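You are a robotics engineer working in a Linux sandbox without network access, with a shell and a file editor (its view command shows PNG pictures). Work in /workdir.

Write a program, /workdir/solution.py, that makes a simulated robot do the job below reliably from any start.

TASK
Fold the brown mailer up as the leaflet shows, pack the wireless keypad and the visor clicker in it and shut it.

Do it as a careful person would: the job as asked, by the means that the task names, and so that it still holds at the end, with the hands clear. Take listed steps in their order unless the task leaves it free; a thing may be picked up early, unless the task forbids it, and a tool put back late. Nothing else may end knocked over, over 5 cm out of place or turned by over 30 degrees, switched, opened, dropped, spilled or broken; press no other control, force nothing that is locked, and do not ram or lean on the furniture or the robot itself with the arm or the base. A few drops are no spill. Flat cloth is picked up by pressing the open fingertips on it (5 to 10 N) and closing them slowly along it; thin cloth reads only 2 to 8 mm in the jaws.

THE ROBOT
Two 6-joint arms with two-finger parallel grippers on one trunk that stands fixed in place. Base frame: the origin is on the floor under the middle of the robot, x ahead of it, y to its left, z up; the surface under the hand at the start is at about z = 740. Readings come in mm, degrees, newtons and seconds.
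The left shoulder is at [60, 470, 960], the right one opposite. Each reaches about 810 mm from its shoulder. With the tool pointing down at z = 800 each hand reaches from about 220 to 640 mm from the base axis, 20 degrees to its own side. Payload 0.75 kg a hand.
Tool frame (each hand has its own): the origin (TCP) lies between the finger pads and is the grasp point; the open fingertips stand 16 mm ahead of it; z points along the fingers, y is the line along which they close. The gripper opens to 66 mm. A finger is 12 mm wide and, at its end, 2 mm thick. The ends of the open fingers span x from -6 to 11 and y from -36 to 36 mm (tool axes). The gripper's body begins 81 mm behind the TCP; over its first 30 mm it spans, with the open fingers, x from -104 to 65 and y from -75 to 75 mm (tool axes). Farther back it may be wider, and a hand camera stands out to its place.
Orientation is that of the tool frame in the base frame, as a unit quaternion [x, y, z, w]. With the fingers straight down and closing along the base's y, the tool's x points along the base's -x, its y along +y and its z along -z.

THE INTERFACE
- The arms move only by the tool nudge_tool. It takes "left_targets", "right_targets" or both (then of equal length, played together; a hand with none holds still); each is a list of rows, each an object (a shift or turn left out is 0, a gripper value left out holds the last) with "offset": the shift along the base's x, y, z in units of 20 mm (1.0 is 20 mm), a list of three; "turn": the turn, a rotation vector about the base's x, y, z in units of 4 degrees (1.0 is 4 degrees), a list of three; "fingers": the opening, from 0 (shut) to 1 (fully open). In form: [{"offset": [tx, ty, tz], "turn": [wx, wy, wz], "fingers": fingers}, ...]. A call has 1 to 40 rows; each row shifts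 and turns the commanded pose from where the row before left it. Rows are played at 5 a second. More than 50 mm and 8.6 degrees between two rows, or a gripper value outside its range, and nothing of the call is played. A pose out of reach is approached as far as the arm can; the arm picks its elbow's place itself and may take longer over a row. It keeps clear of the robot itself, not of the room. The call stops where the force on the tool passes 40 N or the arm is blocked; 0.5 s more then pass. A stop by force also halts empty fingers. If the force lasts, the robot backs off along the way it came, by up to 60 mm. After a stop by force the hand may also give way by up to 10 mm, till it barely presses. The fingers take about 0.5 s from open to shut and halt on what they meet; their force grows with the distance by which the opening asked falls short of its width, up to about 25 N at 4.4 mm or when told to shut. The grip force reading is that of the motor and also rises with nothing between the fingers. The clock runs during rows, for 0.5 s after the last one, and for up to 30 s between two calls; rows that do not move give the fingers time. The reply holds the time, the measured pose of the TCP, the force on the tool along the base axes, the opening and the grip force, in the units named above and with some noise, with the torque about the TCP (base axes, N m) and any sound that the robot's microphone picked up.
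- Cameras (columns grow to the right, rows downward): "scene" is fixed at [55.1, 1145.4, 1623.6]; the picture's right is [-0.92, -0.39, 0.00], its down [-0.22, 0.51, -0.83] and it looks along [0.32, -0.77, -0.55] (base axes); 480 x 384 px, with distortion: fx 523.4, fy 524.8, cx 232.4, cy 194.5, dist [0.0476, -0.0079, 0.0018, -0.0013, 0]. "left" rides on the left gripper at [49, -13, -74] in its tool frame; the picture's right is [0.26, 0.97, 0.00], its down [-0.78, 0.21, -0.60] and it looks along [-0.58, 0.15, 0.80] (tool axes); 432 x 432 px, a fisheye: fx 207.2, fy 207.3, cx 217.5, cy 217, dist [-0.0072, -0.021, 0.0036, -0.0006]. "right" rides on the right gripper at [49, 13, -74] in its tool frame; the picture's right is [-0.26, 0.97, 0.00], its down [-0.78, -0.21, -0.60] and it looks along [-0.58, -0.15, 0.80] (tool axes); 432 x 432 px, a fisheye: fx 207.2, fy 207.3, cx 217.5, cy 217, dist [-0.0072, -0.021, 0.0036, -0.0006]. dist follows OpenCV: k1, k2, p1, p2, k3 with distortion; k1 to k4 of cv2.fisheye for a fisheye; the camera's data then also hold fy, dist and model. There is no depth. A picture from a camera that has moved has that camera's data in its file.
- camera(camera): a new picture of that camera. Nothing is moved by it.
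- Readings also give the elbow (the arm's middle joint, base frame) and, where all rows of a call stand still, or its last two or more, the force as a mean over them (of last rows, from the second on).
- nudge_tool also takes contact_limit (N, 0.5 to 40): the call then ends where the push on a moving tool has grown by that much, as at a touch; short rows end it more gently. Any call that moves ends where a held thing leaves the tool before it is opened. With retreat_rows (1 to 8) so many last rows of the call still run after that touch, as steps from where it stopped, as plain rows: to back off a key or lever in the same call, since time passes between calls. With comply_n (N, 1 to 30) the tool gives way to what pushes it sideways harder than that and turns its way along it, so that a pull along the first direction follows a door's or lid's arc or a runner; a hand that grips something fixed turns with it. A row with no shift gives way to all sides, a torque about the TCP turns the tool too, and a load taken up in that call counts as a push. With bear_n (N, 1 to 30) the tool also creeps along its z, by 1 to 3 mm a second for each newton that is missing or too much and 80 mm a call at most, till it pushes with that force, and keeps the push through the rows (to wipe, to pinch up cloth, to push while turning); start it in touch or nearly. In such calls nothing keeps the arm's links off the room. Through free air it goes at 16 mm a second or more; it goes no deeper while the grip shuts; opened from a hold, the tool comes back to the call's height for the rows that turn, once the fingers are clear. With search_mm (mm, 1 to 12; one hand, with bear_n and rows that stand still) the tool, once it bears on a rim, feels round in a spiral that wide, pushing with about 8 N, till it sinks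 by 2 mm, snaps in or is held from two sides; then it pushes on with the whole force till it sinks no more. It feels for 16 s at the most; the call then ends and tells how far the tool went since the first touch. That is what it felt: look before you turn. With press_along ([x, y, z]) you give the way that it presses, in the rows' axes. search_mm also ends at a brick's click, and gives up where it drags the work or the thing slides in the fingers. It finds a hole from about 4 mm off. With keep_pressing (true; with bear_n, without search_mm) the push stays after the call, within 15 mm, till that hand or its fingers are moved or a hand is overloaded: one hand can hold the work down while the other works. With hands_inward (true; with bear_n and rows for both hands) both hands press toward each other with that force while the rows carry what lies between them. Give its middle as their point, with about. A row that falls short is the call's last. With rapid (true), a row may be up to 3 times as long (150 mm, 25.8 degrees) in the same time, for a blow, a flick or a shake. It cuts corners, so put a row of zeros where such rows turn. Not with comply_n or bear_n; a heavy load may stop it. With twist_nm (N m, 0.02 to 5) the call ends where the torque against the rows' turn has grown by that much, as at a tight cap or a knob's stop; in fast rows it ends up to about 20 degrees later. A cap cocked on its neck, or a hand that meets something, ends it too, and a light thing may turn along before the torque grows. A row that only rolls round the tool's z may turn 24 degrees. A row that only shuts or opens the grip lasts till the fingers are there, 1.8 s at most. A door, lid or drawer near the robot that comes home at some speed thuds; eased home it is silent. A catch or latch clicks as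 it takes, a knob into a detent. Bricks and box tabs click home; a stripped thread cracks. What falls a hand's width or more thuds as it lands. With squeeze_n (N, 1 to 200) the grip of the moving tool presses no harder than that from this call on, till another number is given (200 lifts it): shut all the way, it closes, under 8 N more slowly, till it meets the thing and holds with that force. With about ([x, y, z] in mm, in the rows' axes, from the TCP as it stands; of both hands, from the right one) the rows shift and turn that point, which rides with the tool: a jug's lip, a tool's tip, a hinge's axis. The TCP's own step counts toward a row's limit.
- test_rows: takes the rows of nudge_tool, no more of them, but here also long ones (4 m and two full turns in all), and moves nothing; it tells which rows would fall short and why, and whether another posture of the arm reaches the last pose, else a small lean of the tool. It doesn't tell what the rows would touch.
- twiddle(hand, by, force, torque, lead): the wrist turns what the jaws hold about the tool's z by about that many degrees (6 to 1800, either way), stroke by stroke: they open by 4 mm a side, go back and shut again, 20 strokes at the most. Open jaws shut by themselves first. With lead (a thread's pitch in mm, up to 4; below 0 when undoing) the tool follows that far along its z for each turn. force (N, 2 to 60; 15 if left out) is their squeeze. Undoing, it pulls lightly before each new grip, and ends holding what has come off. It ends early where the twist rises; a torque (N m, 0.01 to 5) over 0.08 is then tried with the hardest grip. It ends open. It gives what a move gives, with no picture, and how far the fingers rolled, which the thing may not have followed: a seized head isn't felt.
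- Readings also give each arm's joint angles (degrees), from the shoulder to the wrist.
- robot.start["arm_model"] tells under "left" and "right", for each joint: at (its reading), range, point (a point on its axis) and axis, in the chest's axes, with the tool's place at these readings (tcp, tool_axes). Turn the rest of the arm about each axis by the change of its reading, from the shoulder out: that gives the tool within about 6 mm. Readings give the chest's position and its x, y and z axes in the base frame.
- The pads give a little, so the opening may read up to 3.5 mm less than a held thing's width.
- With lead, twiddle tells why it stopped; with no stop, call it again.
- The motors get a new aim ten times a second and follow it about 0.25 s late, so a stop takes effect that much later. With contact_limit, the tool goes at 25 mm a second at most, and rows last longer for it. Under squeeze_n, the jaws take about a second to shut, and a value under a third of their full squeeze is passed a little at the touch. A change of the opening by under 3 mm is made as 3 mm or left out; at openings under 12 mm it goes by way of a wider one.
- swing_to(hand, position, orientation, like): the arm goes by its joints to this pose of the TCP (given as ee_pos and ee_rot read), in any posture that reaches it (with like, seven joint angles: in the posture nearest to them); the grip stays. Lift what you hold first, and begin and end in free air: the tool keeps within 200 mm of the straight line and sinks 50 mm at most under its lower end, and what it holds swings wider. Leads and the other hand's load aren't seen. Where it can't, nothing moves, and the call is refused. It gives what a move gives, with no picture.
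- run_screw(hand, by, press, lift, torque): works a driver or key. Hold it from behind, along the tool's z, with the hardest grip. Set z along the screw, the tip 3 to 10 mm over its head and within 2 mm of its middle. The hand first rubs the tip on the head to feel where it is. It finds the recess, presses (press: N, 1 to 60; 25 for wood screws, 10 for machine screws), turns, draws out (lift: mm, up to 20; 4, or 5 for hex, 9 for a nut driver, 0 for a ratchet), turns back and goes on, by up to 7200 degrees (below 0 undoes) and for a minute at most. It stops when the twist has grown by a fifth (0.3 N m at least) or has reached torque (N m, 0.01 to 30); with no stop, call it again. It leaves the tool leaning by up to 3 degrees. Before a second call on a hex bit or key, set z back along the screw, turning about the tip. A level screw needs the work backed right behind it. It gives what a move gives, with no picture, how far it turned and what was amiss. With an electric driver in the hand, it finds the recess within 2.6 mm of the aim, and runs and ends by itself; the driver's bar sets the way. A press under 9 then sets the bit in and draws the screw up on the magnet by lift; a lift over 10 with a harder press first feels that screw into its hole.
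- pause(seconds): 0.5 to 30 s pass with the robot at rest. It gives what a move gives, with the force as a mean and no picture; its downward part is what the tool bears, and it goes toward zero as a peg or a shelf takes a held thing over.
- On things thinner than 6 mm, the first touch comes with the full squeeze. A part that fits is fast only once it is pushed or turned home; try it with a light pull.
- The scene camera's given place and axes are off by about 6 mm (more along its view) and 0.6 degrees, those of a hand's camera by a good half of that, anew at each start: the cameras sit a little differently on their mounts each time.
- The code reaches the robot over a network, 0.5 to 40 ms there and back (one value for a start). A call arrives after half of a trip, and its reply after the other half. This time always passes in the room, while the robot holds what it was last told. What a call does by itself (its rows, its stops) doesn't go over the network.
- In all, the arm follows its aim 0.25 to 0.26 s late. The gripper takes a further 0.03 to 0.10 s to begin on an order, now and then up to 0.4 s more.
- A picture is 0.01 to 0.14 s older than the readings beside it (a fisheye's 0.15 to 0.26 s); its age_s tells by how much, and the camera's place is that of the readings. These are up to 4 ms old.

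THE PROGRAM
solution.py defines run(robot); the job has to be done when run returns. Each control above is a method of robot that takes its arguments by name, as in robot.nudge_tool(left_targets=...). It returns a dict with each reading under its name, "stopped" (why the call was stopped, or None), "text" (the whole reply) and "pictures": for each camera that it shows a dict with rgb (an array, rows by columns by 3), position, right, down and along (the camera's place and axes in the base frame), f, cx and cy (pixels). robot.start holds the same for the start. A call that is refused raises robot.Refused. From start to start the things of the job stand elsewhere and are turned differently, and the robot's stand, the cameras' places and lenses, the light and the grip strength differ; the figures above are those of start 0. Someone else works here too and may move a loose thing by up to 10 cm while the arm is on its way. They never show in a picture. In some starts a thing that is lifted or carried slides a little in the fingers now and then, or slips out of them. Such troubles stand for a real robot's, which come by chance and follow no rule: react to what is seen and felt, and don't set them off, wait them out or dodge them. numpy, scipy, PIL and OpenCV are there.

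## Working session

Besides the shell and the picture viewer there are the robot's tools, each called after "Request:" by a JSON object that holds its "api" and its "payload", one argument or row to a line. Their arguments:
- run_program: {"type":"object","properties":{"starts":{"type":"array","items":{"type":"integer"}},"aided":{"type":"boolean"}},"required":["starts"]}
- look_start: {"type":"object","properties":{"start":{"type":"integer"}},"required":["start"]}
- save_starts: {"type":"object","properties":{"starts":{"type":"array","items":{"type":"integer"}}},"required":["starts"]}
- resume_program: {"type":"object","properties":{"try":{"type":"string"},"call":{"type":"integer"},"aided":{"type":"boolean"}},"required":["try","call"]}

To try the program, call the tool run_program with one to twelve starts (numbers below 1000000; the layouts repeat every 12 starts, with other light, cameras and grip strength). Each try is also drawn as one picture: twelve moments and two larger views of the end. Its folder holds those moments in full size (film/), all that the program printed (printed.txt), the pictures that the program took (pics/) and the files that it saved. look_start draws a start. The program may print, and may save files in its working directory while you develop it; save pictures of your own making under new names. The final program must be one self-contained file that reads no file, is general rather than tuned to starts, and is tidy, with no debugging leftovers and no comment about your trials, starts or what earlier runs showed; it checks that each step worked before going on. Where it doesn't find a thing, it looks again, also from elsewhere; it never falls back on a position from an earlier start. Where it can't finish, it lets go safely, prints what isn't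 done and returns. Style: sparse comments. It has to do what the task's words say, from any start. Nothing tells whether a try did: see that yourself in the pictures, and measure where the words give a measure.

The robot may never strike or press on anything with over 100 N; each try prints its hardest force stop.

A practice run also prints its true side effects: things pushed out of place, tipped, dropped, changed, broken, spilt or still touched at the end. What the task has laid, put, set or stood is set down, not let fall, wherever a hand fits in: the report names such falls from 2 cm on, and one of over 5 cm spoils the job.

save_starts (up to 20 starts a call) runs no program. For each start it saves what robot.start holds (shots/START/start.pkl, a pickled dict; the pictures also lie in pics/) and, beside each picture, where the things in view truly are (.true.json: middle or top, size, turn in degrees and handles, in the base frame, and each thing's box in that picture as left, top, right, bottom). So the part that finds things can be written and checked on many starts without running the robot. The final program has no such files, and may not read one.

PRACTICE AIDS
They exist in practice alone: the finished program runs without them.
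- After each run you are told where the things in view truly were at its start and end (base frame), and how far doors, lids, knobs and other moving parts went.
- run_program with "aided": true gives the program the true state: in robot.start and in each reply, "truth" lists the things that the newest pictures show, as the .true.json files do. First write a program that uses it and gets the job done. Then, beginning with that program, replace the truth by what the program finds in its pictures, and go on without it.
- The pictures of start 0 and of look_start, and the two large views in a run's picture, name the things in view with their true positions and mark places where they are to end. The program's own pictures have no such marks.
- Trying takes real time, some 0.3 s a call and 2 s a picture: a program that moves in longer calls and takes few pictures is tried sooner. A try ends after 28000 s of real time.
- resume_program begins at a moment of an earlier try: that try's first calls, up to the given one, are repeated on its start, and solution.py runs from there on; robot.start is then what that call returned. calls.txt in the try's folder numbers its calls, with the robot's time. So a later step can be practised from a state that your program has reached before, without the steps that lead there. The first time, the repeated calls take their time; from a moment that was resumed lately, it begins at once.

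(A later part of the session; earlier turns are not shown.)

```bash
cd /workdir && cat src/l_fold.py
```

```text
# ------------------------------------------------------ folding the walls

CREEP = 8  # seconds for which a crease is held so that it keeps more of its bend


class Builder(Mover):
    """Steps two to five of the leaflet."""

    def __init__(self, hands):
        super().__init__(hands)
        self.bending, self.done, self.strokes = (), set(), Counter()
        self.clicks = {}  # how many had been heard before each side wall was rolled

    def wait(self, seconds):
        self.hands.wait(seconds)

    def stays(self, name, good, least):
        """Whether a crease keeps enough of its bend; less will do once it has had three strokes."""
        return self.angle(name) >= (good if self.strokes[self.named(name)] < 3 else least)

    def begin(self, hand, *creases):
        """Notes which creases a hand is about to bend, and brings the mailer back if it has drifted."""
        self.employ(hand)
        self.bending = [self.named(name) for name in creases]
        for _ in range(2):
            if self.astray(self.spot) and self.angle("lid") < 13:
                self.park(*HANDS)
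                try:
                    self.move_to(self.spot)
                except Trouble as trouble:
                    print("The mailer stays where it is:", trouble)
                    break
        self.employ(hand)

    def move_to(self, target):
        """Slides the mailer, by a finished side wall if it has one."""
        H = self.hands
        if not self.locked:
            self.slide([between(self.M, target, t) for t in np.linspace(0, 1, 17)])
            return self.see()

        def grip(tilt, slant):
            return tip_at(np.array([85.0, -12, 44]), rot(1, tilt) @ rot(0, slant) @ lean(0, 180, -90))

        hand = min(self.locked, key=lambda h: SIDE[h] * self.M[1, 3])
        self.employ(hand)
        T = grip(*self.choose(hand, stances((0,), (12, 20, 28)), lambda *s: [(grip(*s), {})], 40.0))
        self.reach(hand, shifted(T, 30 * UP), 15 * UP, 40.0)
        self.go(hand, [T])
        if 6 < H.grip(hand, 0.0) < 16:
            H.joint_path(hand, [target @ inv(self.M) @ self.placed(T)])
            self.M = target
            self.go(hand, [shifted(T, 2 * UP), T])
            H.settle(hand, 1.5, 2)
        H.grip(hand, 40.0)
        self.go(hand, [shifted(T, 55 * UP)])
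        self.see()

    def lift(self, stroke, creases, high, tries=4):
        """Hooks a flap up till it stays off the table. Returns whether it does."""
        for _ in range(tries):
            self.hook(*stroke)
            self.see(*creases)
            if high():
                return True
            if self.astray(self.spot, 14, 4.5):
                raise Trouble("the mailer has slipped")
        return False

    def back_wall(self):
        H, hand, creases = self.hands, "right", ("back", "right back ear")
        self.begin(hand, *creases)
        if not self.stays("back", 70, 60):
            self.hold(55, -30, 43, 70, 0)
            self.see()
            if self.angle("back") < 5.5 and not self.lift(BACK_HOOK, creases, lambda: self.angle("back") > 5.5):
                raise Trouble("the back wall does not lift")
            self.strokes["back"] += 1
            first = max(self.angle("back") - 20, 0)
            T, z = fork_pose(first, 66, 146, 44), 0.0
            self.reach(hand, shifted(T, 0 if first else 9 * UP), (25, 0, 0) if first else 40 * UP, 66.0)
            if not first:
                H.touch(hand)
                z = max(self.fingertip(hand, -UP)[2], -3) + 1.5
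            self.go(hand, [shifted(T, (z + 1) * UP)] + [shifted(fork_pose(first, 66, x, 44), z * UP) for x in (140, 72)], 5)
            for low, high, opening in ((first + 10, 70, 66), (70, 112, 9), (112, 130, 30)):
                H[hand].opening, angles = opening, np.linspace(low, high, 7)
                self.go(hand, [fork_pose(a, opening) for a in angles], 8, [arc_point(0, (0, 1, 0), a + 90, a / 18) for a in angles])
            self.wait(CREEP)
            T = fork_pose(75, 30)
            self.go(hand, [fork_pose(a, 30) for a in (115, 100, 85)] + [T, shifted(T, (0, 12, 0)), shifted(T, (80, 15, 35))])
            self.angles["back"] = 73.0
            self.see(*creases)
            self.let_go(self.holder)
        if not self.stays("back", 70, 60):
            raise Trouble("the back wall does not stay up")

    def front_wall(self):
        hand, crease, way, stance = "right", (60, -HALF_Y, 0), (0, -1, 0), (-11, -90)
        creases = "front", "left front ear", "right front ear"
        self.begin(hand, *creases)
        if self.angle("front") < 14:
            self.hold(-50, -8, 43, -9, 228)
            self.see()
            if not self.lift(FRONT_HOOK, ["front"], lambda: self.angle("front") > 14):
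                raise Trouble("the front wall does not lift")
            self.let_go(self.holder)

        def opening(angle):
            return float(np.interp(angle, (100, 130), (66, 30)))

        def shove(angle):
            return shove_pose(crease, way, stance, angle, WALL, min(16, angle / 2.5), 14, opening(angle))

        if not self.stays("front", 88, 76):
            self.begin(hand, *creases)
            self.hold(-15, 33, 30, 37, 140)
            self.see("front")
            self.strokes["front"] += 1
            forth, back = np.linspace(max(self.angle("front"), 20), 160, 22), np.arange(160, 69, -10)
            self.reach(hand, shifted(shove(forth[0]), (0, -9, 0)), 30 * UP, 66.0)
            self.go(hand, [shove(a) for a in forth], 8, [arc_point(0, way, a + 90, min(a / 20, 6)) for a in forth], [opening(a) for a in forth])
            self.wait(CREEP)
            self.go(hand, [shove(a) for a in back] + [hook_pose(crease, way, stance, 75, 85, pitch=15)], 8, None, [opening(a) for a in back] + [66])
            self.angles.update(zip(creases, (95.0, -40.0, -40.0)))
            self.park(*HANDS)
            self.see(*creases, "back")
        if not self.stays("front", 88, 76):
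            raise Trouble("the front wall does not stay up")

    def ear(self, name):
        hand, now = self.worker, self.mirrored(self.angles)

        def push(angle, *change):
            return ear_pose({**now, name: angle}, name, change)

        def face(angle):
            return unfold(np.eye(4), {**now, name: angle})[name][:3, 2]

        def plan(*change):
            return [(shifted(push(first, *change), back - 7 * face(first)), {})] + [(push(a, *change), {name: a}) for a in (first, 50, 100, 142)]

        first = self.angle(name)
        back = np.array([18, 0, 28]) - 3 * face(first)
        change = self.choose(hand, stances((0, -8, -16, 8, -24), (0, -10, 10), (0, -20, 20, -45)), plan, 0.0, [name], 1.0)
        self.reach(hand, shifted(push(first, *change), -7 * face(first)), back)
        angles = np.linspace(first, 142, 18)
        self.go(hand, [push(a, *change) for a in angles], 8, [face(a) * max(a, 0) / 45 for a in angles])
        self.wait(CREEP)
        self.go(hand, [push(a, *change) for a in np.linspace(142, 65, 8)] + [shifted(push(65, *change), (25, 0, 25))])
        self.angles[self.named(name)] = 84.0
        self.see(*EARS, name.split()[1])

    def ears(self, hand):
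        self.park(*HANDS)
        self.begin(hand, *EARS, "back", "front")
        for name in EARS:
            if self.angle(name) < 78:
                self.hold_middle()
                self.ear(name)
            if self.angle(name) < 70:
                raise Trouble(f"the {self.named(name)} does not stay in")

    def hold_middle(self):
        if not self.hands[self.holder].holding:
            self.hold(*((-23, -9, 11, 53, 143) if self.locked else (-18, -15, 24, 0, 177)), 20)
            self.see()

    def hold_wall(self):
        self.bear(self.holder, tip_at(np.array([-76.0, 0, 66]), lean(45, 0, -90)), 12, (-10, 0, 15))

    @property
    def side(self):
        return [self.angle(name) for name in SIDE_CREASES]

    def raise_side(self):
        """Lifts the side's flap and bends it up at its foot."""
        hand = self.worker
        if edge_height(self.side) < 14 and not self.lift(SIDE_HOOK, SIDE_CREASES, lambda: edge_height(self.side) > 14):
            raise Trouble(f"the {hand} side wall does not lift")
        first = np.interp(edge_height(self.side), [edge_height(row) for row in RAISE[:3]], (0, 1, 2))
        rows = [row_at(RAISE, u) for u in np.linspace(first + 0.2, 4, 16)]
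        stance = self.choose(hand, stances((0, 10, -10), (90, -90)), lambda *s: [(curl_pose(*row, None, *s), side_angles(row)) for row in rows[::5]],
                             0.0, SIDE_CREASES, 1.0)
        T = curl_pose(*self.side, 30, None, *stance)
        self.reach(hand, shifted(T, (9, 0, -2)), (12, 0, 30))
        self.go(hand, [T] + [curl_pose(*row, None, *stance) for row in rows], 6)
        self.wait(4)
        poses = [curl_pose(*row_at(RAISE, u), None, *stance) for u in np.linspace(4, 1.7, 8)]
        self.go(hand, poses + [shifted(poses[-1], (25, 0, 0))])
        self.angles.update(self.mirrored(side_angles((48, 4, 15))))
        self.see(*SIDE_CREASES, closely=True)

    def curl_side(self):
        """Bends the narrow top of the side wall, which would else stay straight."""
        H, hand = self.hands, self.worker
        stance = self.choose(hand, stances((0, 10, -10), (90, -90)), lambda *s: [(curl_pose(*row, 15, *s), side_angles(row)) for row in CURL],
                             0.0, SIDE_CREASES, 1.0)
        self.reach(hand, shifted(curl_pose(*self.side, 48, 15, *stance), -6 * inner_face(self.side)), (45, 0, 10))
        rows = [row_at(CURL, u) for u in np.linspace(np.clip((self.side[0] - 50) / 40, 0.1, 1), 4, 17)]
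        self.go(hand, [curl_pose(*row, 15, *stance) for row in rows], 4, [inner_face(row) * (4 if i < 4 else 9) for i, row in enumerate(rows)])
        self.snap('curl')  # DEV
        self.wait(CREEP)
        T = self.planned(H[hand].target)
        self.go(hand, [shifted(T, (12, 0, 12)), shifted(T, (60, 0, 25))], 5)
        self.angles.update(self.mirrored(side_angles((50, 34, 12))))
        self.done.add(hand + " top")
        self.park(*HANDS)
        self.see(*SIDE_CREASES, "back", "front", closely=True)

    def hold_upright(self):
        """Holds the mailer by its far back ear, which also pulls the back wall upright."""
        H, hand, R, first = self.hands, self.holder, lean(58, 15, 0), self.angle("back")
        T = ear_press_pose(first, R)
        self.reach(hand, shifted(T, 6 * UP), (-10, 0, 25))
        H.touch(hand)
        sunk = (at(self.planned(H[hand].T), TIP) - at(T, TIP))[2] * UP
        forces = np.linspace(6, 9 + 2.5 * min(self.strokes[self.worker + " inner"], 2), 8)
        self.go(hand, [shifted(ear_press_pose(a, R), sunk) for a in np.linspace(first, 85.5, 8)], 4, [-f * UP for f in forces])
        self.angles.update(self.mirrored({"back": 87.0, "left back ear": 70.0}))

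    def roll_side(self):
        """Rolls the inner wall over the ears and brings it against the outer one."""
        hand, (rise, top, inner) = self.worker, self.side
        if top + inner < 85:
            first = min(np.interp(sum(self.side) + 15, ROLL[:, :3].sum(1), np.arange(len(ROLL))), 1.9)
            rows = [(*self.side, 14, 40)] + [row_at(ROLL, u) for u in np.linspace(first, 5, 18)[1:]]
            back = -28 * inner_face(self.side) + 15 * UP
        else:  # a wall that has sprung back is first pushed upright from outside
            rows = [(a, top, inner - 14, 12 + 0.45 * (90 - a), slack) for a, slack in zip(np.linspace(rise, 90, 7), (12, 2, 0, 0, -1, -2, -3))]
            rows += list(np.linspace(rows[-1], ROLL[-1], 7)[1:])
            back = -45 * roll_pose(*rows[0])[0][:3, 2]
        poses, openings = zip(*[roll_pose(*row) for row in rows])
        self.reach(hand, shifted(poses[0], 0.3 * back), 0.7 * back, openings[0])
        self.go(hand, poses, 6, None, openings)
        self.angles.update(self.mirrored(side_angles((90, 72, 108))))
        self.wait(CREEP)
        self.snap('u5')  # DEV
        T, wide, openings = poses[-1], openings[-1], np.linspace(openings[-1], 11, 7)[1:]
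        out = T[:3, 1] * np.sign(T[0, 1])
        self.go(hand, [shifted(T, out * (wide - o) / 2) for o in openings], 3, [-4 * UP] * 6, openings)

    def seat_side(self, clicks):
        """Pinches the wall flat and strokes it downward till its tabs click into their slots."""
        H, hand = self.hands, self.worker
        for _ in range(3):
            width = H.grip(hand, 0.0)
            self.snap('close')  # DEV
            if not 11.5 < width < 25:
                break
            H.grip(hand, width + 7)
            T = self.planned(H[hand].T)
            self.go(hand, [shifted(T, (0, 0, max(18 - at(T, TIP)[2], -9)))], 3, [-3 * UP])
        T = self.planned(H[hand].T)
        for share, squeeze in ((0.4, 10), (0.7, 15), (0.7, 200)):
            if H.clicks == clicks and width < 25:
                H.grip(hand, 0.0, squeeze_n=squeeze)
                self.go(hand, [shifted(T, share * (7 - at(T, TIP)[2]) * UP)], 3, [(-2, 0, -min(squeeze, 17))])
                self.wait(1)
                self.snap(f'S{squeeze}')  # DEV
                H.press(hand, 0)
        H.grip(hand, min(width + 32, 66), squeeze_n=200)
        self.go(hand, [shifted(T, 70 * UP)])

    def pinch_side(self):
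        """Takes a side wall that is rolled in already between the fingers."""
        T = tip_at(np.array([HALF_X - 4, -8, 30]), rot(0, 12) @ lean(0, 180, -90))
        self.reach(self.worker, shifted(T, (-8, 0, 45)), 15 * UP, 66.0)
        self.go(self.worker, [shifted(T, (-8, 0, 0))])
        self.go(self.worker, [T], 2, None, [20.0])

    def side_wall(self, hand):
        H = self.hands
        if self.locked and self.angles[hand + " outer"] < 33:
            self.ears(hand)  # holding the mailer by an ear turns that out, where it would jam the wall
        self.begin(hand, *SIDE_CREASES, "back")
        if hand not in self.locked:
            for tries in range(3):
                if self.side[0] < 33:
                    self.hold_middle()
                    self.raise_side()
            if self.side[0] < 33:
                raise Trouble(f"the {hand} side wall does not stay up")
            if hand + " top" not in self.done:
                if self.locked:
                    self.park(self.holder)
                self.hold_wall() if self.locked else self.hold_middle()
                self.curl_side()
            self.hold_wall() if self.locked else self.hold_upright()
            self.strokes[hand + " inner"] += 1
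            clicks = self.clicks.setdefault(hand, H.clicks)
            self.roll_side() if sum(self.side) < 225 else self.pinch_side()
            self.seat_side(clicks)
            if H.clicks > clicks:
                self.angles.update(self.mirrored(side_angles((90, 82, 98))))
            self.see(*SIDE_CREASES, closely=H.clicks == clicks, unsure=H.clicks == clicks)
            if H.clicks == clicks or self.side[0] < 66:
                raise Trouble(f"the {hand} side wall does not lock")
            self.locked += (hand,)
        self.bear(hand, tip_at(np.array([76.0, 0, 67]), lean(45, 180, 90)), 15, (10, 0, 15))
        H.press(hand, 27)
        self.wait(1)
        self.angles.update(self.mirrored({**side_angles((90, 93, 87)), **dict.fromkeys(EARS, 90.0)}))
        self.park(*HANDS)
        self.see("back", "front")
```

```bash
cd /workdir && cat src/k_move.py src/j_look.py
```

```text
# ------------------------------------------- moving the blank and the items

SPOT = np.array([388.0, -22.0, -91.0])  # where both arms reach all of the blank's flaps
OUTLINE = RIM_POINT[::3]
SLIDE_POINTS = (125, 0), (70, -10), (112, 85), (100, 178), (40, 175)
BARE_SPOT = {"clicker": -11.0, "keypad": 42.0}  # where, along its top, an item has no keys

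# A point of the crease, the flap's way and length, the angle that it is lifted to, the hand's stance, push and pace.
BACK_HOOK = (99, HALF_Y, 0), (0, 1, 0), 58, 40, (0, -90), 14, 6
FRONT_HOOK = (-22, -HALF_Y, 0), (0, -1, 0), 61, 58, (0, -90), 14, 6
SIDE_HOOK = (HALF_X, 0, 0), (1, 0, 0), 126.5, 48, (0, 90), 8, 16


def low_hand_points():
    """Where the hands come close to the table while they fold."""
    poses = [fork_pose(0, 66, x, 44) for x in (150, 110, 72)]
    poses += [hook_pose(crease, way, stance, 0, length + 12) for crease, way, length, _, stance, *_ in (BACK_HOOK, FRONT_HOOK, SIDE_HOOK)]
    P = np.vstack([surface(hand_parts(T, 66)) for T in poses])
    P = P[P[:, 2] < 27] * (1, 1, 0)
    return np.vstack([P, P[np.abs(P[:, 1]) < 50] * (-1, 1, 1)])


def outward(hand, point, tilt, swivel=0.0, roll=0.0):
    """The tool, leaning away from its shoulder."""
    return lean(tilt, heading(point - shoulder(hand)) + swivel * SIDE[hand], roll * SIDE[hand])


def nearer_hand(place):
    return min(HANDS, key=lambda hand: norm(place[:3, 3] - shoulder(hand)))


def grip_pose(name, flip, pitch, cant=0.0, along=0.0, depth=11.0):
    """The tool across an item's width, in the item's frame."""
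    R = rot(1, cant) @ rot(2, 90 + flip) @ DOWN @ rot(1, pitch)
    return tip_at(rot(2, flip) @ (0, along, ITEMS[name][0][2] - depth), R)


class Mover(Watcher):
    """Making room to work."""

    held = None  # the item that was last picked up, and the shape of the grip

    def on_top(self, points):
        return depth_in(self.table, points[..., :2])

    def work_spot(self):
        """The place near the ideal one that is best for the leaflet and the table's edges."""
        leaflet = self.obstacles["leaflet"][1]
        elbowroom = np.array([(x, 135, 110) for x in range(-330, 331, 30)])
        crease, way, length, top, stance, *_ = BACK_HOOK
        farthest = hook_pose(crease, way, stance, top, length + 7)
        ear = surface(hand_parts(ear_pose({"back": 73, "right back ear": 0}, "right back ear", (-16, -10, -45)), 0)) * (-1, 1, 1)

        def cost(shift):
            M = on_table(*(SPOT + shift))
            card, arms, hand = [LEAFLET.gap(leaflet, at(M, P)) for P in (OUTLINE, elbowroom, ear)]
            walls = self.on_top(at(M, [(-84, 0, 0), (84, 0, 0), (0, -40, 0)])).min()
            fork = self.on_top(at(M, [(150, 100, 0), (190, 180, 0)])).min()
            q = self.hands["right"].solve(M @ farthest)
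            elbow = 0 if q is None else q[2]
            short = np.maximum([(20 - card) / 4, (10 - arms) / 18, (16 - hand) / 5, (45 - walls) / 15, (30 - fork) / 15, (36 - elbow) / 5], 0)
            return (short ** 2).sum() + (np.divide(shift, (13, 28, 2.5)) ** 2).sum()

        return on_table(*(SPOT + min(product(range(-18, 15, 4), range(-24, 43, 6), (-4, -2, 0, 2)), key=cost)))

    def slide_path(self, target):
        """Places of the blank on its way to a target, clear of the leaflet and well on the table."""
        leaflet, ts = self.obstacles["leaflet"][1], np.linspace(0, 1, 17)

        def path(bulge):
            return [shifted(between(self.M, target, t), sin(180 * t) * bulge) for t in ts]

        def cost(bulge):
            places = path(bulge)[1:-1]
            gap = min(LEAFLET.gap(leaflet, at(M, OUTLINE)) for M in places)
            support = min(self.on_top(at(M, (0, 30, 0))) for M in places)
            return norm(bulge) + 8 * max(15 - gap, 0) + 3 * max(60 - support, 0)

        return path(min((rot(2, a) @ (r, 0, 0) for r in (0, 20, 40, 70) for a in range(0, 360, 45)), key=cost))

    def slide(self, path):
        """Drags the flat blank with a fingertip of each hand."""
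        H, places, offers = self.hands, path[::4], {}
        self.employ("right")
        for h in HANDS:
            room, offers[h] = self.room(h, []), []
            cards = [P[P[:, 2] > TABLE + 9] for P in (card_points(unfold(M, self.angles)) for M in places)]
            for xy, tilt, swivel, roll in stances(SLIDE_POINTS, (20, 33, 45), (0, 35), (0, 30, -30)):
                point = np.array([SIDE[h] * xy[0], xy[1], CARD])
                R = outward(h, at(places[2], point), tilt, swivel, roll)
                poses = [tip_against(at(M, point), -UP, R) for M in places]
                flat = abs(cast(self.frames(), at(self.M, point + 300 * UP), -UP[None])[0][0] - 300) < 4
                if flat and min(self.on_top(at(M, point)) for M in places) > 15 and all(H[h].solve(T, 5) is not None for T in poses):
                    parts = [arm_parts(H[h], H[h].solve(T), 0) for T in poses]
                    if min(*map(room, parts), *map(gap_to, parts, cards)) > 8 and abs(R[2, 1]) < 0.5:
                        offers[h].append((point, R, parts))
        for pair in stances(*[range(len(offers[h])) for h in HANDS]):
            (a, _, left), (b, _, right) = grips = [offers[h][i] for h, i in zip(HANDS, pair)]
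            if norm(a - b) > 160 and all(gap_between(A, B) > 20 for A, B in zip(left, right)):
                break
        else:
            raise Trouble("the hands cannot slide the mailer")
        print('slide', a, b, pair)  # DEV
        for h, (point, R, _) in zip(HANDS, grips):
            self.bear(h, self.planned(tip_against(at(self.M, point), -UP, R)), 15)
        start = {h: H[h].target for h in HANDS}
        steps = path[1:] if self.astray(path[-1], 50, 15) else path[4::4]
        tips = {h: np.array([at(M @ inv(self.M) @ start[h], TIP) for M in [self.M] + steps]) for h in HANDS}
        H.run({h: H.joint_path(h, [tip_at(tip, start[h][:3, :3]) for tip in tips[h][1:]]) for h in HANDS}, 2,
              {h: 6 * unit(np.diff(tips[h], axis=0)) - 15 * UP for h in HANDS})
        for _ in range(2):
            misses = {h: (tips[h][-1] - at(H[h].T, TIP)) * (1, 1, 0) for h in HANDS}
            pushes = {h: H[h].push * (1, 1, 0) + 0.7 * (H[h].stiffness() @ misses[h]) * (1, 1, 0) for h in HANDS}
            H.run({h: [H[h].goal] for h in HANDS}, 2, {h: [f * min(1, 12 / norm(f)) - 15 * UP] for h, f in pushes.items()})
        print('  slid', [at(H[h].T, TIP) - tips[h][-1] for h in HANDS])  # DEV
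        self.M = path[-1]
        for h in HANDS:
            self.let_go(h)
        self.park(*HANDS)

    def make_room(self):
        """Brings the blank to where it can be folded, setting aside what lies in the way."""
        target = self.work_spot()
        print('spot', target[:2, 3], round(heading(target[:, 0]), 1))  # DEV
        for tries in range(8):
            self.see_blank()
            there = not self.astray(target, *np.multiply((7, 2), max(1, tries / 2.5)))
            path = [self.M] if there else self.slide_path(target)
            if not self.clear(path):
                if there:
                    self.spot = target
                    return self.see()
                self.slide(path)
        raise Trouble("the mailer cannot be brought within reach")

    def clear(self, path):
        """Sets aside the items that the blank or the hands would meet. Returns whether there were any."""
        busy = np.vstack([card_points(unfold(M, {}))[::2] for M in path] + [at(path[-1], low_hand_points())])
        busy[:, 2], views, moved = TABLE + 5, [self.hands.look(h) for h in HANDS], False
        for name in ITEMS:
            place = find_item(name, views, self.whereabouts(name)[:2, 3])
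            if place is not None:
                self.note(name, place)
            if BLOCKS[name].gap(self.whereabouts(name), busy) < 9:
                self.set_aside(name, busy)
                moved = True
        return moved

    def grips(self, name, place, hand, shapes):
        """The ways in which a hand can take an item that lies at a place."""
        arm, room, card = self.hands[hand], self.room(hand), card_points(self.frames())
        for shape in shapes:
            T = place @ grip_pose(name, *shape)
            q, above = arm.solve(T, 5), arm.solve(shifted(T, 65 * UP), 4)
            if q is not None and above is not None and q[2] > 20:
                parts = arm_parts(arm, q, 66)
                if min(room(parts), gap_to(parts[2:], card), gap_to(parts[:2], card)) > 3:
                    yield shape

    def pick(self, name, hand, shapes):
        """Lifts an item off the table. Returns the shape of the grip."""
        H, width = self.hands, ITEMS[name][0][0]
        for _ in range(8):
            place = self.whereabouts(name)
            del self.obstacles[name]
            shape = next(self.grips(name, place, hand, shapes), None)
            self.obstacles[name] = BLOCKS[name], place
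            if shape is None:
                self.draw_near(name, hand)
                continue
            H.grip(hand, 66.0)
            self.travel(hand, H[hand].solve(shifted(place @ grip_pose(name, *shape), 65 * UP)))
            H.settle(hand, 3.0, 2)
            self.note(name, find_item(name, [H.look(hand)], place[:2, 3]))
            now = self.obstacles.get(name, (None, None))[1]
            if now is None or norm((now - place)[:2, 3]) > 12 or abs(heading((inv(place) @ now)[:, 0])) > 8:
                continue
            T = now @ grip_pose(name, *shape)
            H.move(hand, shifted(T, 22 * UP))
            H.settle(hand, 1.5, 3)
            H.move(hand, T, 6)
            H.settle(hand, 1.5, 2)
            H.grip(hand, 0.0)
            H.move(hand, shifted(T, 12 * UP), 6)
            if abs(H[hand].width + 1.5 - width) < 4.5:
                H[hand].load = [(self.obstacles.pop(name)[0], inv(grip_pose(name, shape[0], shape[1], 0, *shape[3:])))]
                self.held = name, shape
                return shape
            H.move(hand, T, 6)
            H.grip(hand, 66.0)
            H.move(hand, shifted(T, 50 * UP))
        raise Trouble(f"the {name} cannot be picked up")

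    def carry(self, hand, name, T):
        """Takes a held item to a pose of the tool. Returns whether it is still held."""
        H = self.hands
        H.move(hand, shifted(H[hand].target, 25 * UP), 8)
        self.travel(hand, H.joint_path(hand, [T])[0])
        if H.grip(hand, 0.0) < ITEMS[name][0][0] - 8:
            H[hand].load = []
        return bool(H[hand].load)

    def set_aside(self, name, busy):
        hand = nearer_hand(self.whereabouts(name))
        self.pick(name, hand, stances((0, 180), (0, 12, -12, 24, -24), (0, 8, -8)))
        self.put_down(hand, busy)
        self.park(hand)

    def put_down(self, hand, busy=np.zeros((0, 3))):
        """Sets the item in a hand on a free part of the table."""
        H, (name, shape) = self.hands, self.held
        block, others, start = BLOCKS[name], surface(list(self.obstacles.values())), H[hand].target[:2, 3]
        busy, spots = np.vstack([busy, card_points(self.frames())]), []
        busy[:, 2] = TABLE + 5
        for x, y, yaw in product(range(230, 680, 12), range(-500, 600, 12), range(0, 180, 30)):
            place = on_table(x, y, yaw)
            far = norm(place[:2, 3] - shoulder(hand)[:2])
            if far < 600 and self.on_top(place[:3, 3]) > 30:
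                gap = min(block.gap(place, busy[norm(busy - place[:3, 3], axis=1) < 95]), block.gap(place, others) - 10)
                if gap > 11:
                    overhang = max(-self.on_top(at(place, block.points)).min(), -20)
                    spots.append((norm(place[:2, 3] - start) - 9 * gap + 5 * overhang + 4 * max(far - 550, 0), (x, y, yaw)))
        shapes = [(flip, shape[1], 0, *shape[3:]) for flip in (0, 180)]
        spot, shape = next(((spot, shape) for _, spot in sorted(spots) for shape in self.bare_grips(name, on_table(*spot), hand, shapes)),
                           (None, shape))
        T = H[hand].target if spot is None else on_table(*spot) @ grip_pose(name, *shape)
        print('aside', name, spot, shape)  # DEV
        if spot is None or self.carry(hand, name, shifted(T, 30 * UP)):
            H.move(hand, shifted(T, 5 * UP), 6)
            H.touch(hand)
            self.release(hand, 66.0)
            H.move(hand, shifted(T, 50 * UP))
            self.note(name, spot)

    def bare_grips(self, name, place, hand, shapes):
        load, self.hands[hand].load = self.hands[hand].load, []
        found = list(self.grips(name, place, hand, shapes))
        self.hands[hand].load = load
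        return found

    def release(self, hand, opening):
        self.hands.press(hand, 0)
        self.hands.grip(hand, opening)
        self.hands[hand].load = []

    def draw_near(self, name, hand):
        """Drags an item by its top to where a hand can take it."""
        H, place, block = self.hands, self.whereabouts(name), BLOCKS[name]
        point, start = at(place, (0, BARE_SPOT[name], block.high[2])), place[:3, 3]
        del self.obstacles[name]
        things = np.vstack([surface(list(self.obstacles.values())), card_points(self.frames())])
        now = block.gap(place, things)
        shapes = stances((0, 180), (0, 12, -12))
        for r, way in product(range(40, 260, 20), range(0, 360, 15)):
            step = rot(2, way) @ (r, 0, 0)
            if (self.on_top(start + step) > 45 and all(block.gap(shifted(place, t * step), things) > min(now, 12) - 1 for t in (0.3, 0.6, 1))
                    and all(any(self.grips(name, shifted(place, t * step) @ pose(R=rot(2, a)), hand, shapes)) for t, a in ((0.8, 0), (1, 15), (1, -15)))):
                break
        else:
            raise Trouble(f"the {name} is out of reach")

        def plan(*stance):
            return [(self.planned(tip_against(point + t * step, -UP, outward(hand, point, *stance))), {}) for t in (0, 0.5, 1)]

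        first, _, last = plan(*self.choose(hand, stances((30, 42, 54, 10, 62, -18), (0, 25, -25), (0, 25, -25)), plan, enough=12))
        print('draw', name, step)  # DEV
        self.bear(hand, first[0], 5)
        H.move(hand, shifted(H[hand].target, step), 8)
        self.let_go(hand)
        self.obstacles[name] = block, shifted(place, step)


# ---------------------------------------------------------- keeping track

SURVEY = np.array([(55, 8, 74, 0, 92, 55), (42, 0, 85, 0, 58, 25), (30, -3, 90, 0, 80, 30), (5, -3, 90, 0, 80, 5)], float)
BLOCKS = {name: Solid((0, -w / 2, w / 2, -l / 2, l / 2), (h, -w / 2, w / 2, -l / 2, l / 2), step=8.0)
          for name, ((w, l, h), _) in ITEMS.items()}


# The shapes in which a side wall and the lid come to rest.
SHAPES = {"right outer": [side_angles(row) for row in ((3, 2, 8), (48, 4, 15), (50, 36, 14), (52, 52, 62), (90, 88, 92))],
          "tuck": [{"lid": lid, "tuck": tuck} for lid, tuck in ((9, 66), (52, 70), (90, 89))]}


def showing_blank(views, place):
    """Those views whose cameras can be located against the flat blank."""
    frames, good = unfold(on_table(*place), {}), []
    for view in views:
        believed = view.T
        count, share = locate_camera(view, frames)
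        view.T = believed
        good += [view] * bool(count > 90 and share > 0.6)
    return good


class Watcher(Folder):
    """Finding the things and following the mailer's shape."""

    table, scene, locked = None, None, ()

    def look_round(self, shift=0.0):
        H, views = self.hands, []
        for q in SURVEY - (shift, 0, 0, 0, 0, shift):
            H.run({h: H.arc(h, q) for h in HANDS}, 2)
            views += [H.look(h) for h in HANDS]
        return views

    def calibrate_on(self, views, place):
        place, residual = calibrate(self.hands, showing_blank(views, place), place)
        for view in views:
            view.T = self.hands.camera_pose(view, self.hands[view.camera].error)
        self.M = on_table(*place)
        self.table, leaflet = find_table(views, self.M)
        self.obstacles["leaflet"] = ROUND_LEAFLET, leaflet
        return place, residual

    def survey(self):
        """Finds the blank, the table, the leaflet and the items, and calibrates the arms on the blank."""
        H = self.hands
        for h in HANDS:
            H.swing(h, np.r_[min(H[h].angles[0], 50), SURVEY[-1, 1:5], min(H[h].angles[5], 50)])
        for shift in (0, 8, 25):
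            views = self.look_round(shift)
            guesses = sorted(map(guess_blank, views[:6]), reverse=True)
            place = next((place for _, place in guesses if len(showing_blank(views, place)) >= 3), None)
            if place is None:
                continue
            place, _ = self.calibrate_on(views, place)
            for h in HANDS:
                room = self.room(h)
                for q in viewpoints(H[h], self.M, 9, lambda q: room(arm_parts(H[h], q)) > 24):
                    self.travel(h, q, 22)
                    H.send({h: [H[h].told]}, 1)
                    views.append(H.look(h))
                self.travel(h, PARK, 22)
            place, residual = self.calibrate_on(views, place)
            print('calibrated', place, round(residual, 2), len(views))  # DEV
            if residual < 0.55 and len(showing_blank(views[8:], place)) >= 11:
                for name in ITEMS:
                    self.note(name, find_item(name, views))
                return
        raise Trouble("the flat mailer is not to be seen")

    def note(self, name, place):
        self.obstacles.pop(name, None)
        if place is not None:
            self.obstacles[name] = BLOCKS[name], on_table(*place)

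    def whereabouts(self, name):
        """Where an item was last seen; if it is lost, it is sought all over the table."""
        for shift in (0, 20):
            if name not in self.obstacles:
                for h in HANDS:
                    self.travel(h, SURVEY[-1])
                self.note(name, find_item(name, self.look_round(shift)))
        if name not in self.obstacles:
            raise Trouble(f"the {name} is not to be seen")
        return self.obstacles[name][1]

    def views(self, closely=False):
        """Pictures from where the hands are and from the scene camera; closely, first from above the front."""
        H, views = self.hands, []
        if closely:
            self.look_from(self.worker, self.lookout(self.worker, 1))
            views.append(H.look(self.worker))
            self.park(self.worker)
        views += [H.look(h) for h in HANDS]
        if self.scene is not None:
            views.append(H.look("scene"))
            views[-1].T = self.scene
        things = list(self.obstacles.values()) + [(BLOCKS[name], self.M @ place) for name, place in self.contents.items()]
        for view in views:
            weigh(view, self.table, things)
        return views

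    def state(self, shape=()):
        angles = {**self.angles, **self.mirrored(dict(shape))}
        return np.array([*self.M[:2, 3], heading(self.M[:, 0])] + [angles.get(name, 0.0) for name in CREASES])

    def see_blank(self):
        """Finds the flat blank anew, and the scene camera's place by it."""
        self.scene, flat = None, np.zeros(len(CREASES))
        views, spread = self.views(), np.r_[10, 10, 5, flat + 0.1]
        fits = [fit_mailer(views, [self.state()], spread)]
        if fits[0][1] < 0.6:
            fits += [fit_mailer(views, [np.r_[guess_blank(view)[1], flat]], spread) for view in views]
        x, share = max(fits, key=lambda fit: fit[1])
        if share < 0.4:
            raise Trouble("the flat mailer is not to be seen")
        self.M = on_table(*x[:3])
        scene = self.hands.look("scene")
        count, share = locate_camera(scene, self.frames(), 12)
        self.scene = scene.T if count > 120 and share > 0.55 else None
        print('blank', self.M[:2, 3], round(heading(self.M[:, 0]), 1), 'scene', count, round(share, 2))  # DEV

    def see(self, *free, closely=False, unsure=False, parked=True):
        """Measures the mailer's place and its creases; the free ones may be far from where they are expected."""
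        self.park(*[h for h in HANDS if parked and not self.hands[h].push.any()])
        priors = [self.state()] + [self.state(shape) for name in free if unsure for shape in SHAPES.get(name, ())]
        doubt = 35.0 if unsure and len(priors) == 1 else 18.0
        fixed = [name for name in CREASES if name.split()[0] in self.locked and "wing" not in name]
        views, creases = self.views(closely), np.array([doubt if self.named(name) in free else 0.3 if name in fixed else 3.0 for name in CREASES])
        x, share = fit_mailer(views, priors, np.r_[5, 5, 2.5, creases])
        for spread in (np.r_[18, 18, 8, creases], np.r_[5, 5, 2.5, 2 * creases + 6], np.r_[45, 45, 16, creases]):
            if share < 0.55:
                x, share = max((x, share), fit_mailer(views, priors, spread), key=lambda fit: fit[1])
        self.share = share  # DEV
        if share < 0.3:
            raise Trouble("the mailer is not to be seen")
        self.M, self.angles = on_table(*x[:3]), dict(zip(CREASES, x[3:]))

    def astray(self, target, mm=12.0, degrees=3.5):
        miss = inv(target) @ self.M
        return norm(miss[:2, 3]) > mm or abs(heading(miss[:, 0])) > degrees
```

```bash
cd /workdir && cat dev/dry.py | head -120; cat dev/harness.py
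```

```text
# dry run with perfect kinematics: python3 dev/dry.py RUN START [first last] [-r]
import sys;sys.path.insert(0,'/workdir/dev')
exec(open('/workdir/dev/lib.py').read());exec(open('/workdir/dev/harness.py').read())
import glob
class Bot:
    Refused=type('Refused',(Exception,),{})
    def __init__(s,C): s.T={h:forward(h,PARK) for h in HANDS};s.w={h:66. for h in HANDS};s.t=0;s.n=0;s.pics=0;s.thick=0;s.start=s.reply()
    def reply(s):
        r={'time':s.t,'text':'','stopped':None};s.n+=1
        for h in HANDS:
            q=postures(h,s.T[h])
            if not q: builtins.print('   !! commanded out of reach',h,s.T[h][:3,3]);q=[s.q[h]]
            s.__dict__.setdefault('q',{})[h]=q[0]
            r.update({h+'_ee_pos':s.T[h][:3,3],h+'_ee_rot':Rotation.from_matrix(s.T[h][:3,:3]).as_quat(),h+'_joint angles':np.insert(q[0],2,0),h+'_grip_width':max(s.w[h],s.thick),h+'_ft_force':[0,0,0]})
        return r
    def nudge_tool(s,**k):
        for h in HANDS:
            for row in k.get(h+'_targets',[]):
                assert norm(row.get('offset',0))*20<=50 and norm(row.get('turn',0))*4<=8.6 and 0<=row.get('fingers',0)<=1,row
                s.T[h]=pose(s.T[h][:3,3]+20*np.array(row.get('offset',(0,0,0))),turn(4*np.array(row.get('turn',(0,0,0))))@s.T[h][:3,:3]);s.w[h]=66*row.get('fingers',s.w[h]/66)
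        s.t+=.5+.2*max(len(k.get(h+'_targets',[])) for h in HANDS);return s.reply()
    def swing_to(s,hand,position,orientation,like): s.T[hand]=pose(position,Rotation.from_quat(orientation).as_matrix());return s.reply()
    def pause(s,seconds): s.t+=seconds;return s.reply()
Arm.lead=lambda s,q,way: forward(s.hand,q)
Hands.touch=lambda s,*a,**k: True
_grip=Hands.grip
def grip(s,hand,o,**k):
    c=sys._getframe(1).f_code.co_name;loc=sys._getframe(1).f_locals;w=_grip(s,hand,o,**k)
    if o==0 and c in('pick','carry'): s[hand].width=w=ITEMS[loc['name']][0][0]-1.5
    if o==0 and c=='move_to': w=9
    if c=='seat_side': s.clicks+=2
    return w
Hands.grip=grip
_move=Hands.move
def move(s,hand,*a,**k):
    w=s[hand].width;_move(s,hand,*a,**k)
    if sys._getframe(1).f_code.co_name=='pick': s[hand].width=w
Hands.move=move
def look(s,c): s.robot.pics+=1;return None
Hands.look=look
weigh=lambda *a: None
fit_mailer=lambda views,priors,spread: (priors[0],.8)
def find_item(name,views,around=None,radius=150,raised=0.):
    if raised:
        x,y=W.fake.setdefault(name,[(PACKING[name][0],8),(PACKING[name][0],-25)] if name=='clicker' else [(6,20),(6,27)]).pop(0) if W.fake.get(name,1) else (6,27)
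        return np.r_[at(W.M,(x,y,0))[:2],0]
    T=W.obstacles[name][1];return np.r_[T[:2,3],heading(T[:,0])]
class Dry(Job):
    fake={}
    def snap(s,*a): pass
    def failed(s,e): print('   ^',[f.name for f in traceback.extract_tb(e.__traceback__)][1:])
    def see_blank(s): s.hands.robot.pics+=4
    def hook(s,crease,way,*a):
        super().hook(crease,way,*a);s.angles[s.named({(0,1):'back',(0,-1):'front',(1,0):'right outer'}[tuple(way[:2])])]={1:8,-1:25,0:20}[way[1]]
_run=Hands.run
NEAR={}
def run_(s,paths,*a,**k):
    for h,path in paths.items():
        for q in path[::2]+path[-1:]:
            P=surface(arm_parts(s[h],q));g=LEAFLET.gap(W.obstacles['leaflet'][1],P)
            if g<10:
                key='>'.join(f.name for f in traceback.extract_stack()[-5:-1] if f.name not in('attempt','dry'));NEAR[key]=min(NEAR.get(key,99),round(g))
    _run(s,paths,*a,**k)
Hands.run=run_
def dry(run,start,first=1,last=99,recover=False,tweak=None):
    global W,H,R
    f=min(glob.glob(f'/workdir/runs/{run:03d}_start{start}/m/*.pkl'),key=lambda f:int(f.split('/')[-1][:-4]));C=pickle.load(open(f,'rb'))
    R=Bot(C);H=Hands(R);W=Dry(H);W.fake={};W.M,W.table=C['world']['M'],C['world']['table'];W.obstacles={k:(BLOCKS.get(k,ROUND_LEAFLET),T) for k,T in C['obstacles'].items()}
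    for g in sorted(glob.glob(os.path.dirname(f)+'/*.pkl'),key=lambda f:int(f.split('/')[-1][:-4]))[1:3]:
        for k,T in pickle.load(open(g,'rb'))['obstacles'].items(): W.obstacles.setdefault(k,(BLOCKS.get(k),T))
    for h in HANDS: H[h].error=C['arms'][h]['error'];H[h].goal=H[h].q
    for k,step in enumerate(W.steps()):
        if first<=k<=last:
            if tweak: tweak(k)
            t=time.process_time();ok=W.attempt(*step);print(f'-- {k} {step[0]} ok={ok} t={R.t:.0f} calls={R.n} pics={R.pics} cpu={time.process_time()-t:.1f}')
            if NEAR: print('   NEAR',NEAR);NEAR.clear()
            if not ok: break
            if recover: W.recover()
if __name__=='__main__':
    for st in sys.argv[2].split(','): print('=====',st);dry(int(sys.argv[1]),st,recover='-r' in sys.argv)
# ---- dev harness
import os, pickle, threading, time, sys, builtins, traceback
np.set_printoptions(precision=1, suppress=True, linewidth=200)
ODDS = 30
LOG = None
def print(*a, loud=False, **k):
    if LOG is None or loud: builtins.print(*a, **k)
    if LOG is not None: builtins.print(*a, file=LOG, flush=True, **k)
class Spy:
    """wraps the robot: watchdog, call count, truth, picture log"""
    def __init__(s, robot):
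        s.r = robot; s.start = robot.start; s.Refused = robot.Refused; s.n = 0; s.truth = {}; s.t = time.time(); s.log = []; s.last = robot.start; s.odd = 0
        s.note(robot.start)
        def dog():
            while True:
                time.sleep(5)
                if time.time() - s.t > 400: builtins.print('WATCHDOG', flush=True); os._exit(3)
        threading.Thread(target=dog, daemon=True).start()
    def note(s, r):
        for t in r.get('truth', []) or []: s.truth[t['name'].replace('brown mailer ', '')] = dict(t, call=s.n)
    def __getattr__(s, name):
        def f(**kw):
            try: r = getattr(s.r, name)(**kw)
            except s.Refused as e: print(f'  [{s.n}] REFUSED', str(e)[:200]); raise
            s.n += 1; s.t = time.time(); s.note(r); assert s.n < 6000
            if name != 'camera' and name != 'test_rows':
                s.last = r
                with open('forces.txt', 'a') as g: g.write(f"{s.n} {r['time']:.0f} {name[:5]} {''.join(h[0] for h in HANDS if h + '_targets' in kw)} " + ' | '.join(f"{np.array(r[h + '_ee_pos'])} F {np.array(r[h + '_ft_force'])} {norm(r[h + '_ft_force']):.0f} w {r[h + '_grip_width']}" for h in HANDS) + ' ' + '>'.join(f.name for f in traceback.extract_stack()[-6:-1]) + '\n')
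                odd = [l for l in r['text'].split('\n') if l.split(':')[0].replace(' ', '_') not in KNOWN and 'joints allow' not in l and 'stops so far' not in l]
                if odd: print(f'  [{s.n}] ODD', '; '.join(odd)[:170]); s.odd += bool(r['stopped']); assert s.odd < ODDS, 'too odd'
            return r
        return f
    def M(s):
        m = s.truth['brown mailer']; return on_table(*m['centre'][:2], m['yaw'])
    def angles(s, since=-99):
        return {SHORT(k): t['now'] for k, t in s.truth.items() if 'now' in t and t['call'] > since}
    def brief(s):
        if 'brown mailer' not in s.truth: return ''
        m = s.truth['brown mailer']
        now = {'box': f"{m['centre'][0]:.0f},{m['centre'][1]:.0f},{m['yaw']:.0f}", **{ABBR(SHORT(k)): round(t['now']) for k, t in sorted(s.truth.items()) if 'now' in t}}
        old = s.__dict__.get('shown', {}); s.shown = now
        return (f"TILT {m['tilt']} " if m.get('tilt') else '') + ' '.join(f'{k}={v}' for k, v in now.items() if v != old.get(k, 0))
def SHORT(k): return k.replace(' wall top', ' top').replace(' wall', '').replace('lid wing', 'wing').replace(' flap', '')
def ABBR(k): return k.replace('left ', 'L').replace('right ', 'R').replace('front ear', 'fe').replace('back ear', 'be')
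KNOWN = {'time', 'chest_position', 'chest_axes'} | {h + '_' + k for h in HANDS for k in ('ee_pos', 'ee_rot', 'ft_force', 'moment', 'grip_width', 'finger_force', 'joint_angles', 'elbow', 'mean_force')}
def state(W, h, tip=TIP):
    a = W.hands[h]; Mi = inv(W.frame)
    return f"{h[0]} tip {at(Mi @ a.T, tip)} aim {at(Mi @ a.target, tip)} F {Mi[:3,:3] @ a.force} w {a.width}"
def caller(depth=2): return sys._getframe(depth).f_code.co_name
class Dev(Job):
    G = None; TRUE = False
    def keep(self, V, tag, **kw):
        R = self.hands.robot; aided = 'brown mailer' in R.truth
        if self.G is None and aided: self.G = self.M @ inv(R.M())
        rec = dict(tag=tag, n=R.n, views=[(v.camera, v.n, v.T) for v in V], M=self.M, angles=dict(self.angles), worker=self.worker, true=R.angles(V[0].n - 1), stale=R.angles(), trueM=self.G @ R.M() if aided else None,
                   arms={h: (self.hands[h].q, self.hands[h].width, self.hands[h].error) for h in HANDS}, items={k: R.truth[k] for k in ('wireless keypad', 'visor clicker') if k in R.truth}, G=self.G, **kw)
        with open('sees.pkl', 'ab') as f: pickle.dump(rec, f)
        return rec
    def views(self, *a):
        V = super().views(*a); self.seen = V
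        return V
    def failed(self, e):
        print('   ^ at', self.hands.robot.n, [f.name for f in traceback.extract_tb(e.__traceback__)][1:])
        self.fails = getattr(self, 'fails', 0) + 1; assert self.fails < 14, 'too many failures'
        self.snap('failed', ('left', 'right', 'scene'))
    def snap(self, tag, cams=None):
        H = self.hands; V = [H.look(c) for c in cams or (self.worker, 'scene')]
        for v in V:
            if v.camera == 'scene' and self.scene is not None: v.T = self.scene
        self.keep(V, tag, free=()); print(f'[{H.robot.n}] {tag}:', H.robot.brief(), '|', state(self, self.worker)); mark(self)
    def see(self, *free, **kw):
        R = self.hands.robot; before = self.M, dict(self.angles); err = None
        try: super().see(*free, **kw)
        except Trouble as e:
            if 'to be seen' not in str(e): raise
            err = e
        now = self.M, self.angles; self.M, self.angles = before
        rec = self.keep(self.seen, caller(), free=[self.named(n) for n in free], kw=kw, got=now, share=self.share, contents=dict(self.contents), obstacles={k: v[1] for k, v in self.obstacles.items()}); self.M, self.angles = now
        off = {k: a for k, a in rec['true'].items() if abs(self.angles.get(k, 0) - a) > (13 if k.split()[-1] in ('top', 'inner', 'ear') else 5)}
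        D = np.eye(4) if rec['trueM'] is None else inv(rec['trueM']) @ self.M
        print(f'[{R.n}] {caller()}:', R.brief(), '| saw', ' '.join(f'{ABBR(self.named(n))}={self.angle(n):.0f}' for n in free), f'{self.share:.2f}',
              'OFF ' + ' '.join(f'{ABBR(k)}={self.angles.get(k, 0):.0f}/{a:.0f}' for k, a in off.items()) if off else '', f'FIT {D[:2,3]} {heading(D[:,0]):.1f}' if norm(D[:2,3]) > 3.5 or abs(heading(D[:,0])) > 1.7 else '')
        if rec['trueM'] is not None:
            assert R.truth['brown mailer'].get('tilt', 0) < 40, 'box tipped'
            bad = {k: a for k, a in off.items() if abs(self.angles.get(k, 0) - a) > 22}
            if self.TRUE and (bad or err or norm(D[:2, 3]) > 9): print('  CORRECTED'); self.angles.update(rec['true']); self.M = rec['trueM']; err = None
        mark(self)
        if err: raise err
    def see_blank(self):
        super().see_blank(); R = self.hands.robot
        if 'brown mailer' in R.truth: self.G = self.M @ inv(R.M())
def mark(W, name=None):
    R = W.hands.robot; n = R.n + W.base; os.makedirs('m', exist_ok=True)
    d = {k: v for k, v in W.__dict__.items() if k not in ('hands', 'obstacles', 'seen', 'base')}
    pickle.dump(dict(arms={h: {k: v for k, v in W.hands[h].__dict__.items() if k != 'load'} for h in HANDS}, n=n, world=d, obstacles={k: v[1] for k, v in W.obstacles.items()}, truth=R.truth, clicks=W.hands.clicks), open(f'm/{n}.pkl', 'wb'))
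    if name: print(f'MARK {name} call {n} t {R.last["time"]:.0f} cpu {time.process_time():.0f}')
_look = Hands.look
def look(self, camera):
    v = _look(self, camera); v.n = self.robot.n; return v
Hands.look = look
def begin(robot, path=None, quiet=True, cls=None):
    global LOG
    if quiet: LOG = open('log.txt', 'w')
    R = Spy(robot); H = Hands(R); W = (cls or Dev)(H); W.base = 0
    import re; W.start = int((re.findall(r'start(\d+)', os.getcwd()) or [-1])[-1]); print(os.getcwd())
    if path:
        C = pickle.load(open(path, 'rb')); W.base = C['n']; W.__dict__.update(C['world']); H.clicks = C['clicks']
        for h in HANDS: H[h].__dict__.update(C['arms'][h]); H[h].lag = np.clip(H[h].lag, LAG - 1.2, LAG + 1.2)
        W.obstacles = {k: (BLOCKS.get(k, ROUND_LEAFLET), T) for k, T in C['obstacles'].items()}
        R.truth = {k: dict(t, call=-9) for k, t in C['truth'].items()}; R.n = W.base; W.base = 0
    return R, H, W
def play(W, first=0, last=99):
    R = W.hands.robot
    for k, step in enumerate(W.steps()):
        if first <= k <= last:
            try: ok = W.attempt(*step)
            except Exception as e:
                print(traceback.format_exc()[-900:]); print(f'CRASH {e!r} in', [f.name for f in traceback.extract_tb(e.__traceback__)][1:], loud=True); ok = False
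            if not ok: print(f'FAILED step {k} {step[0]} at call {R.n + W.base} t {R.last["time"]:.0f}', loud=True); return False
            mark(W, str(k))
    print(f'done, t {R.last["time"]:.0f} cpu {time.process_time():.0f} stops {R.odd} retries {getattr(W, "fails", 0)}', loud=True); return True
def inbox(W, name):
    R = W.hands.robot; t = R.truth[{'clicker': 'visor clicker', 'keypad': 'wireless keypad'}[name]]
    return at(inv(R.M()), t['centre']), round(wrap(t['yaw'] - R.truth['brown mailer']['yaw'])), t.get('tilt'), t['call']
```

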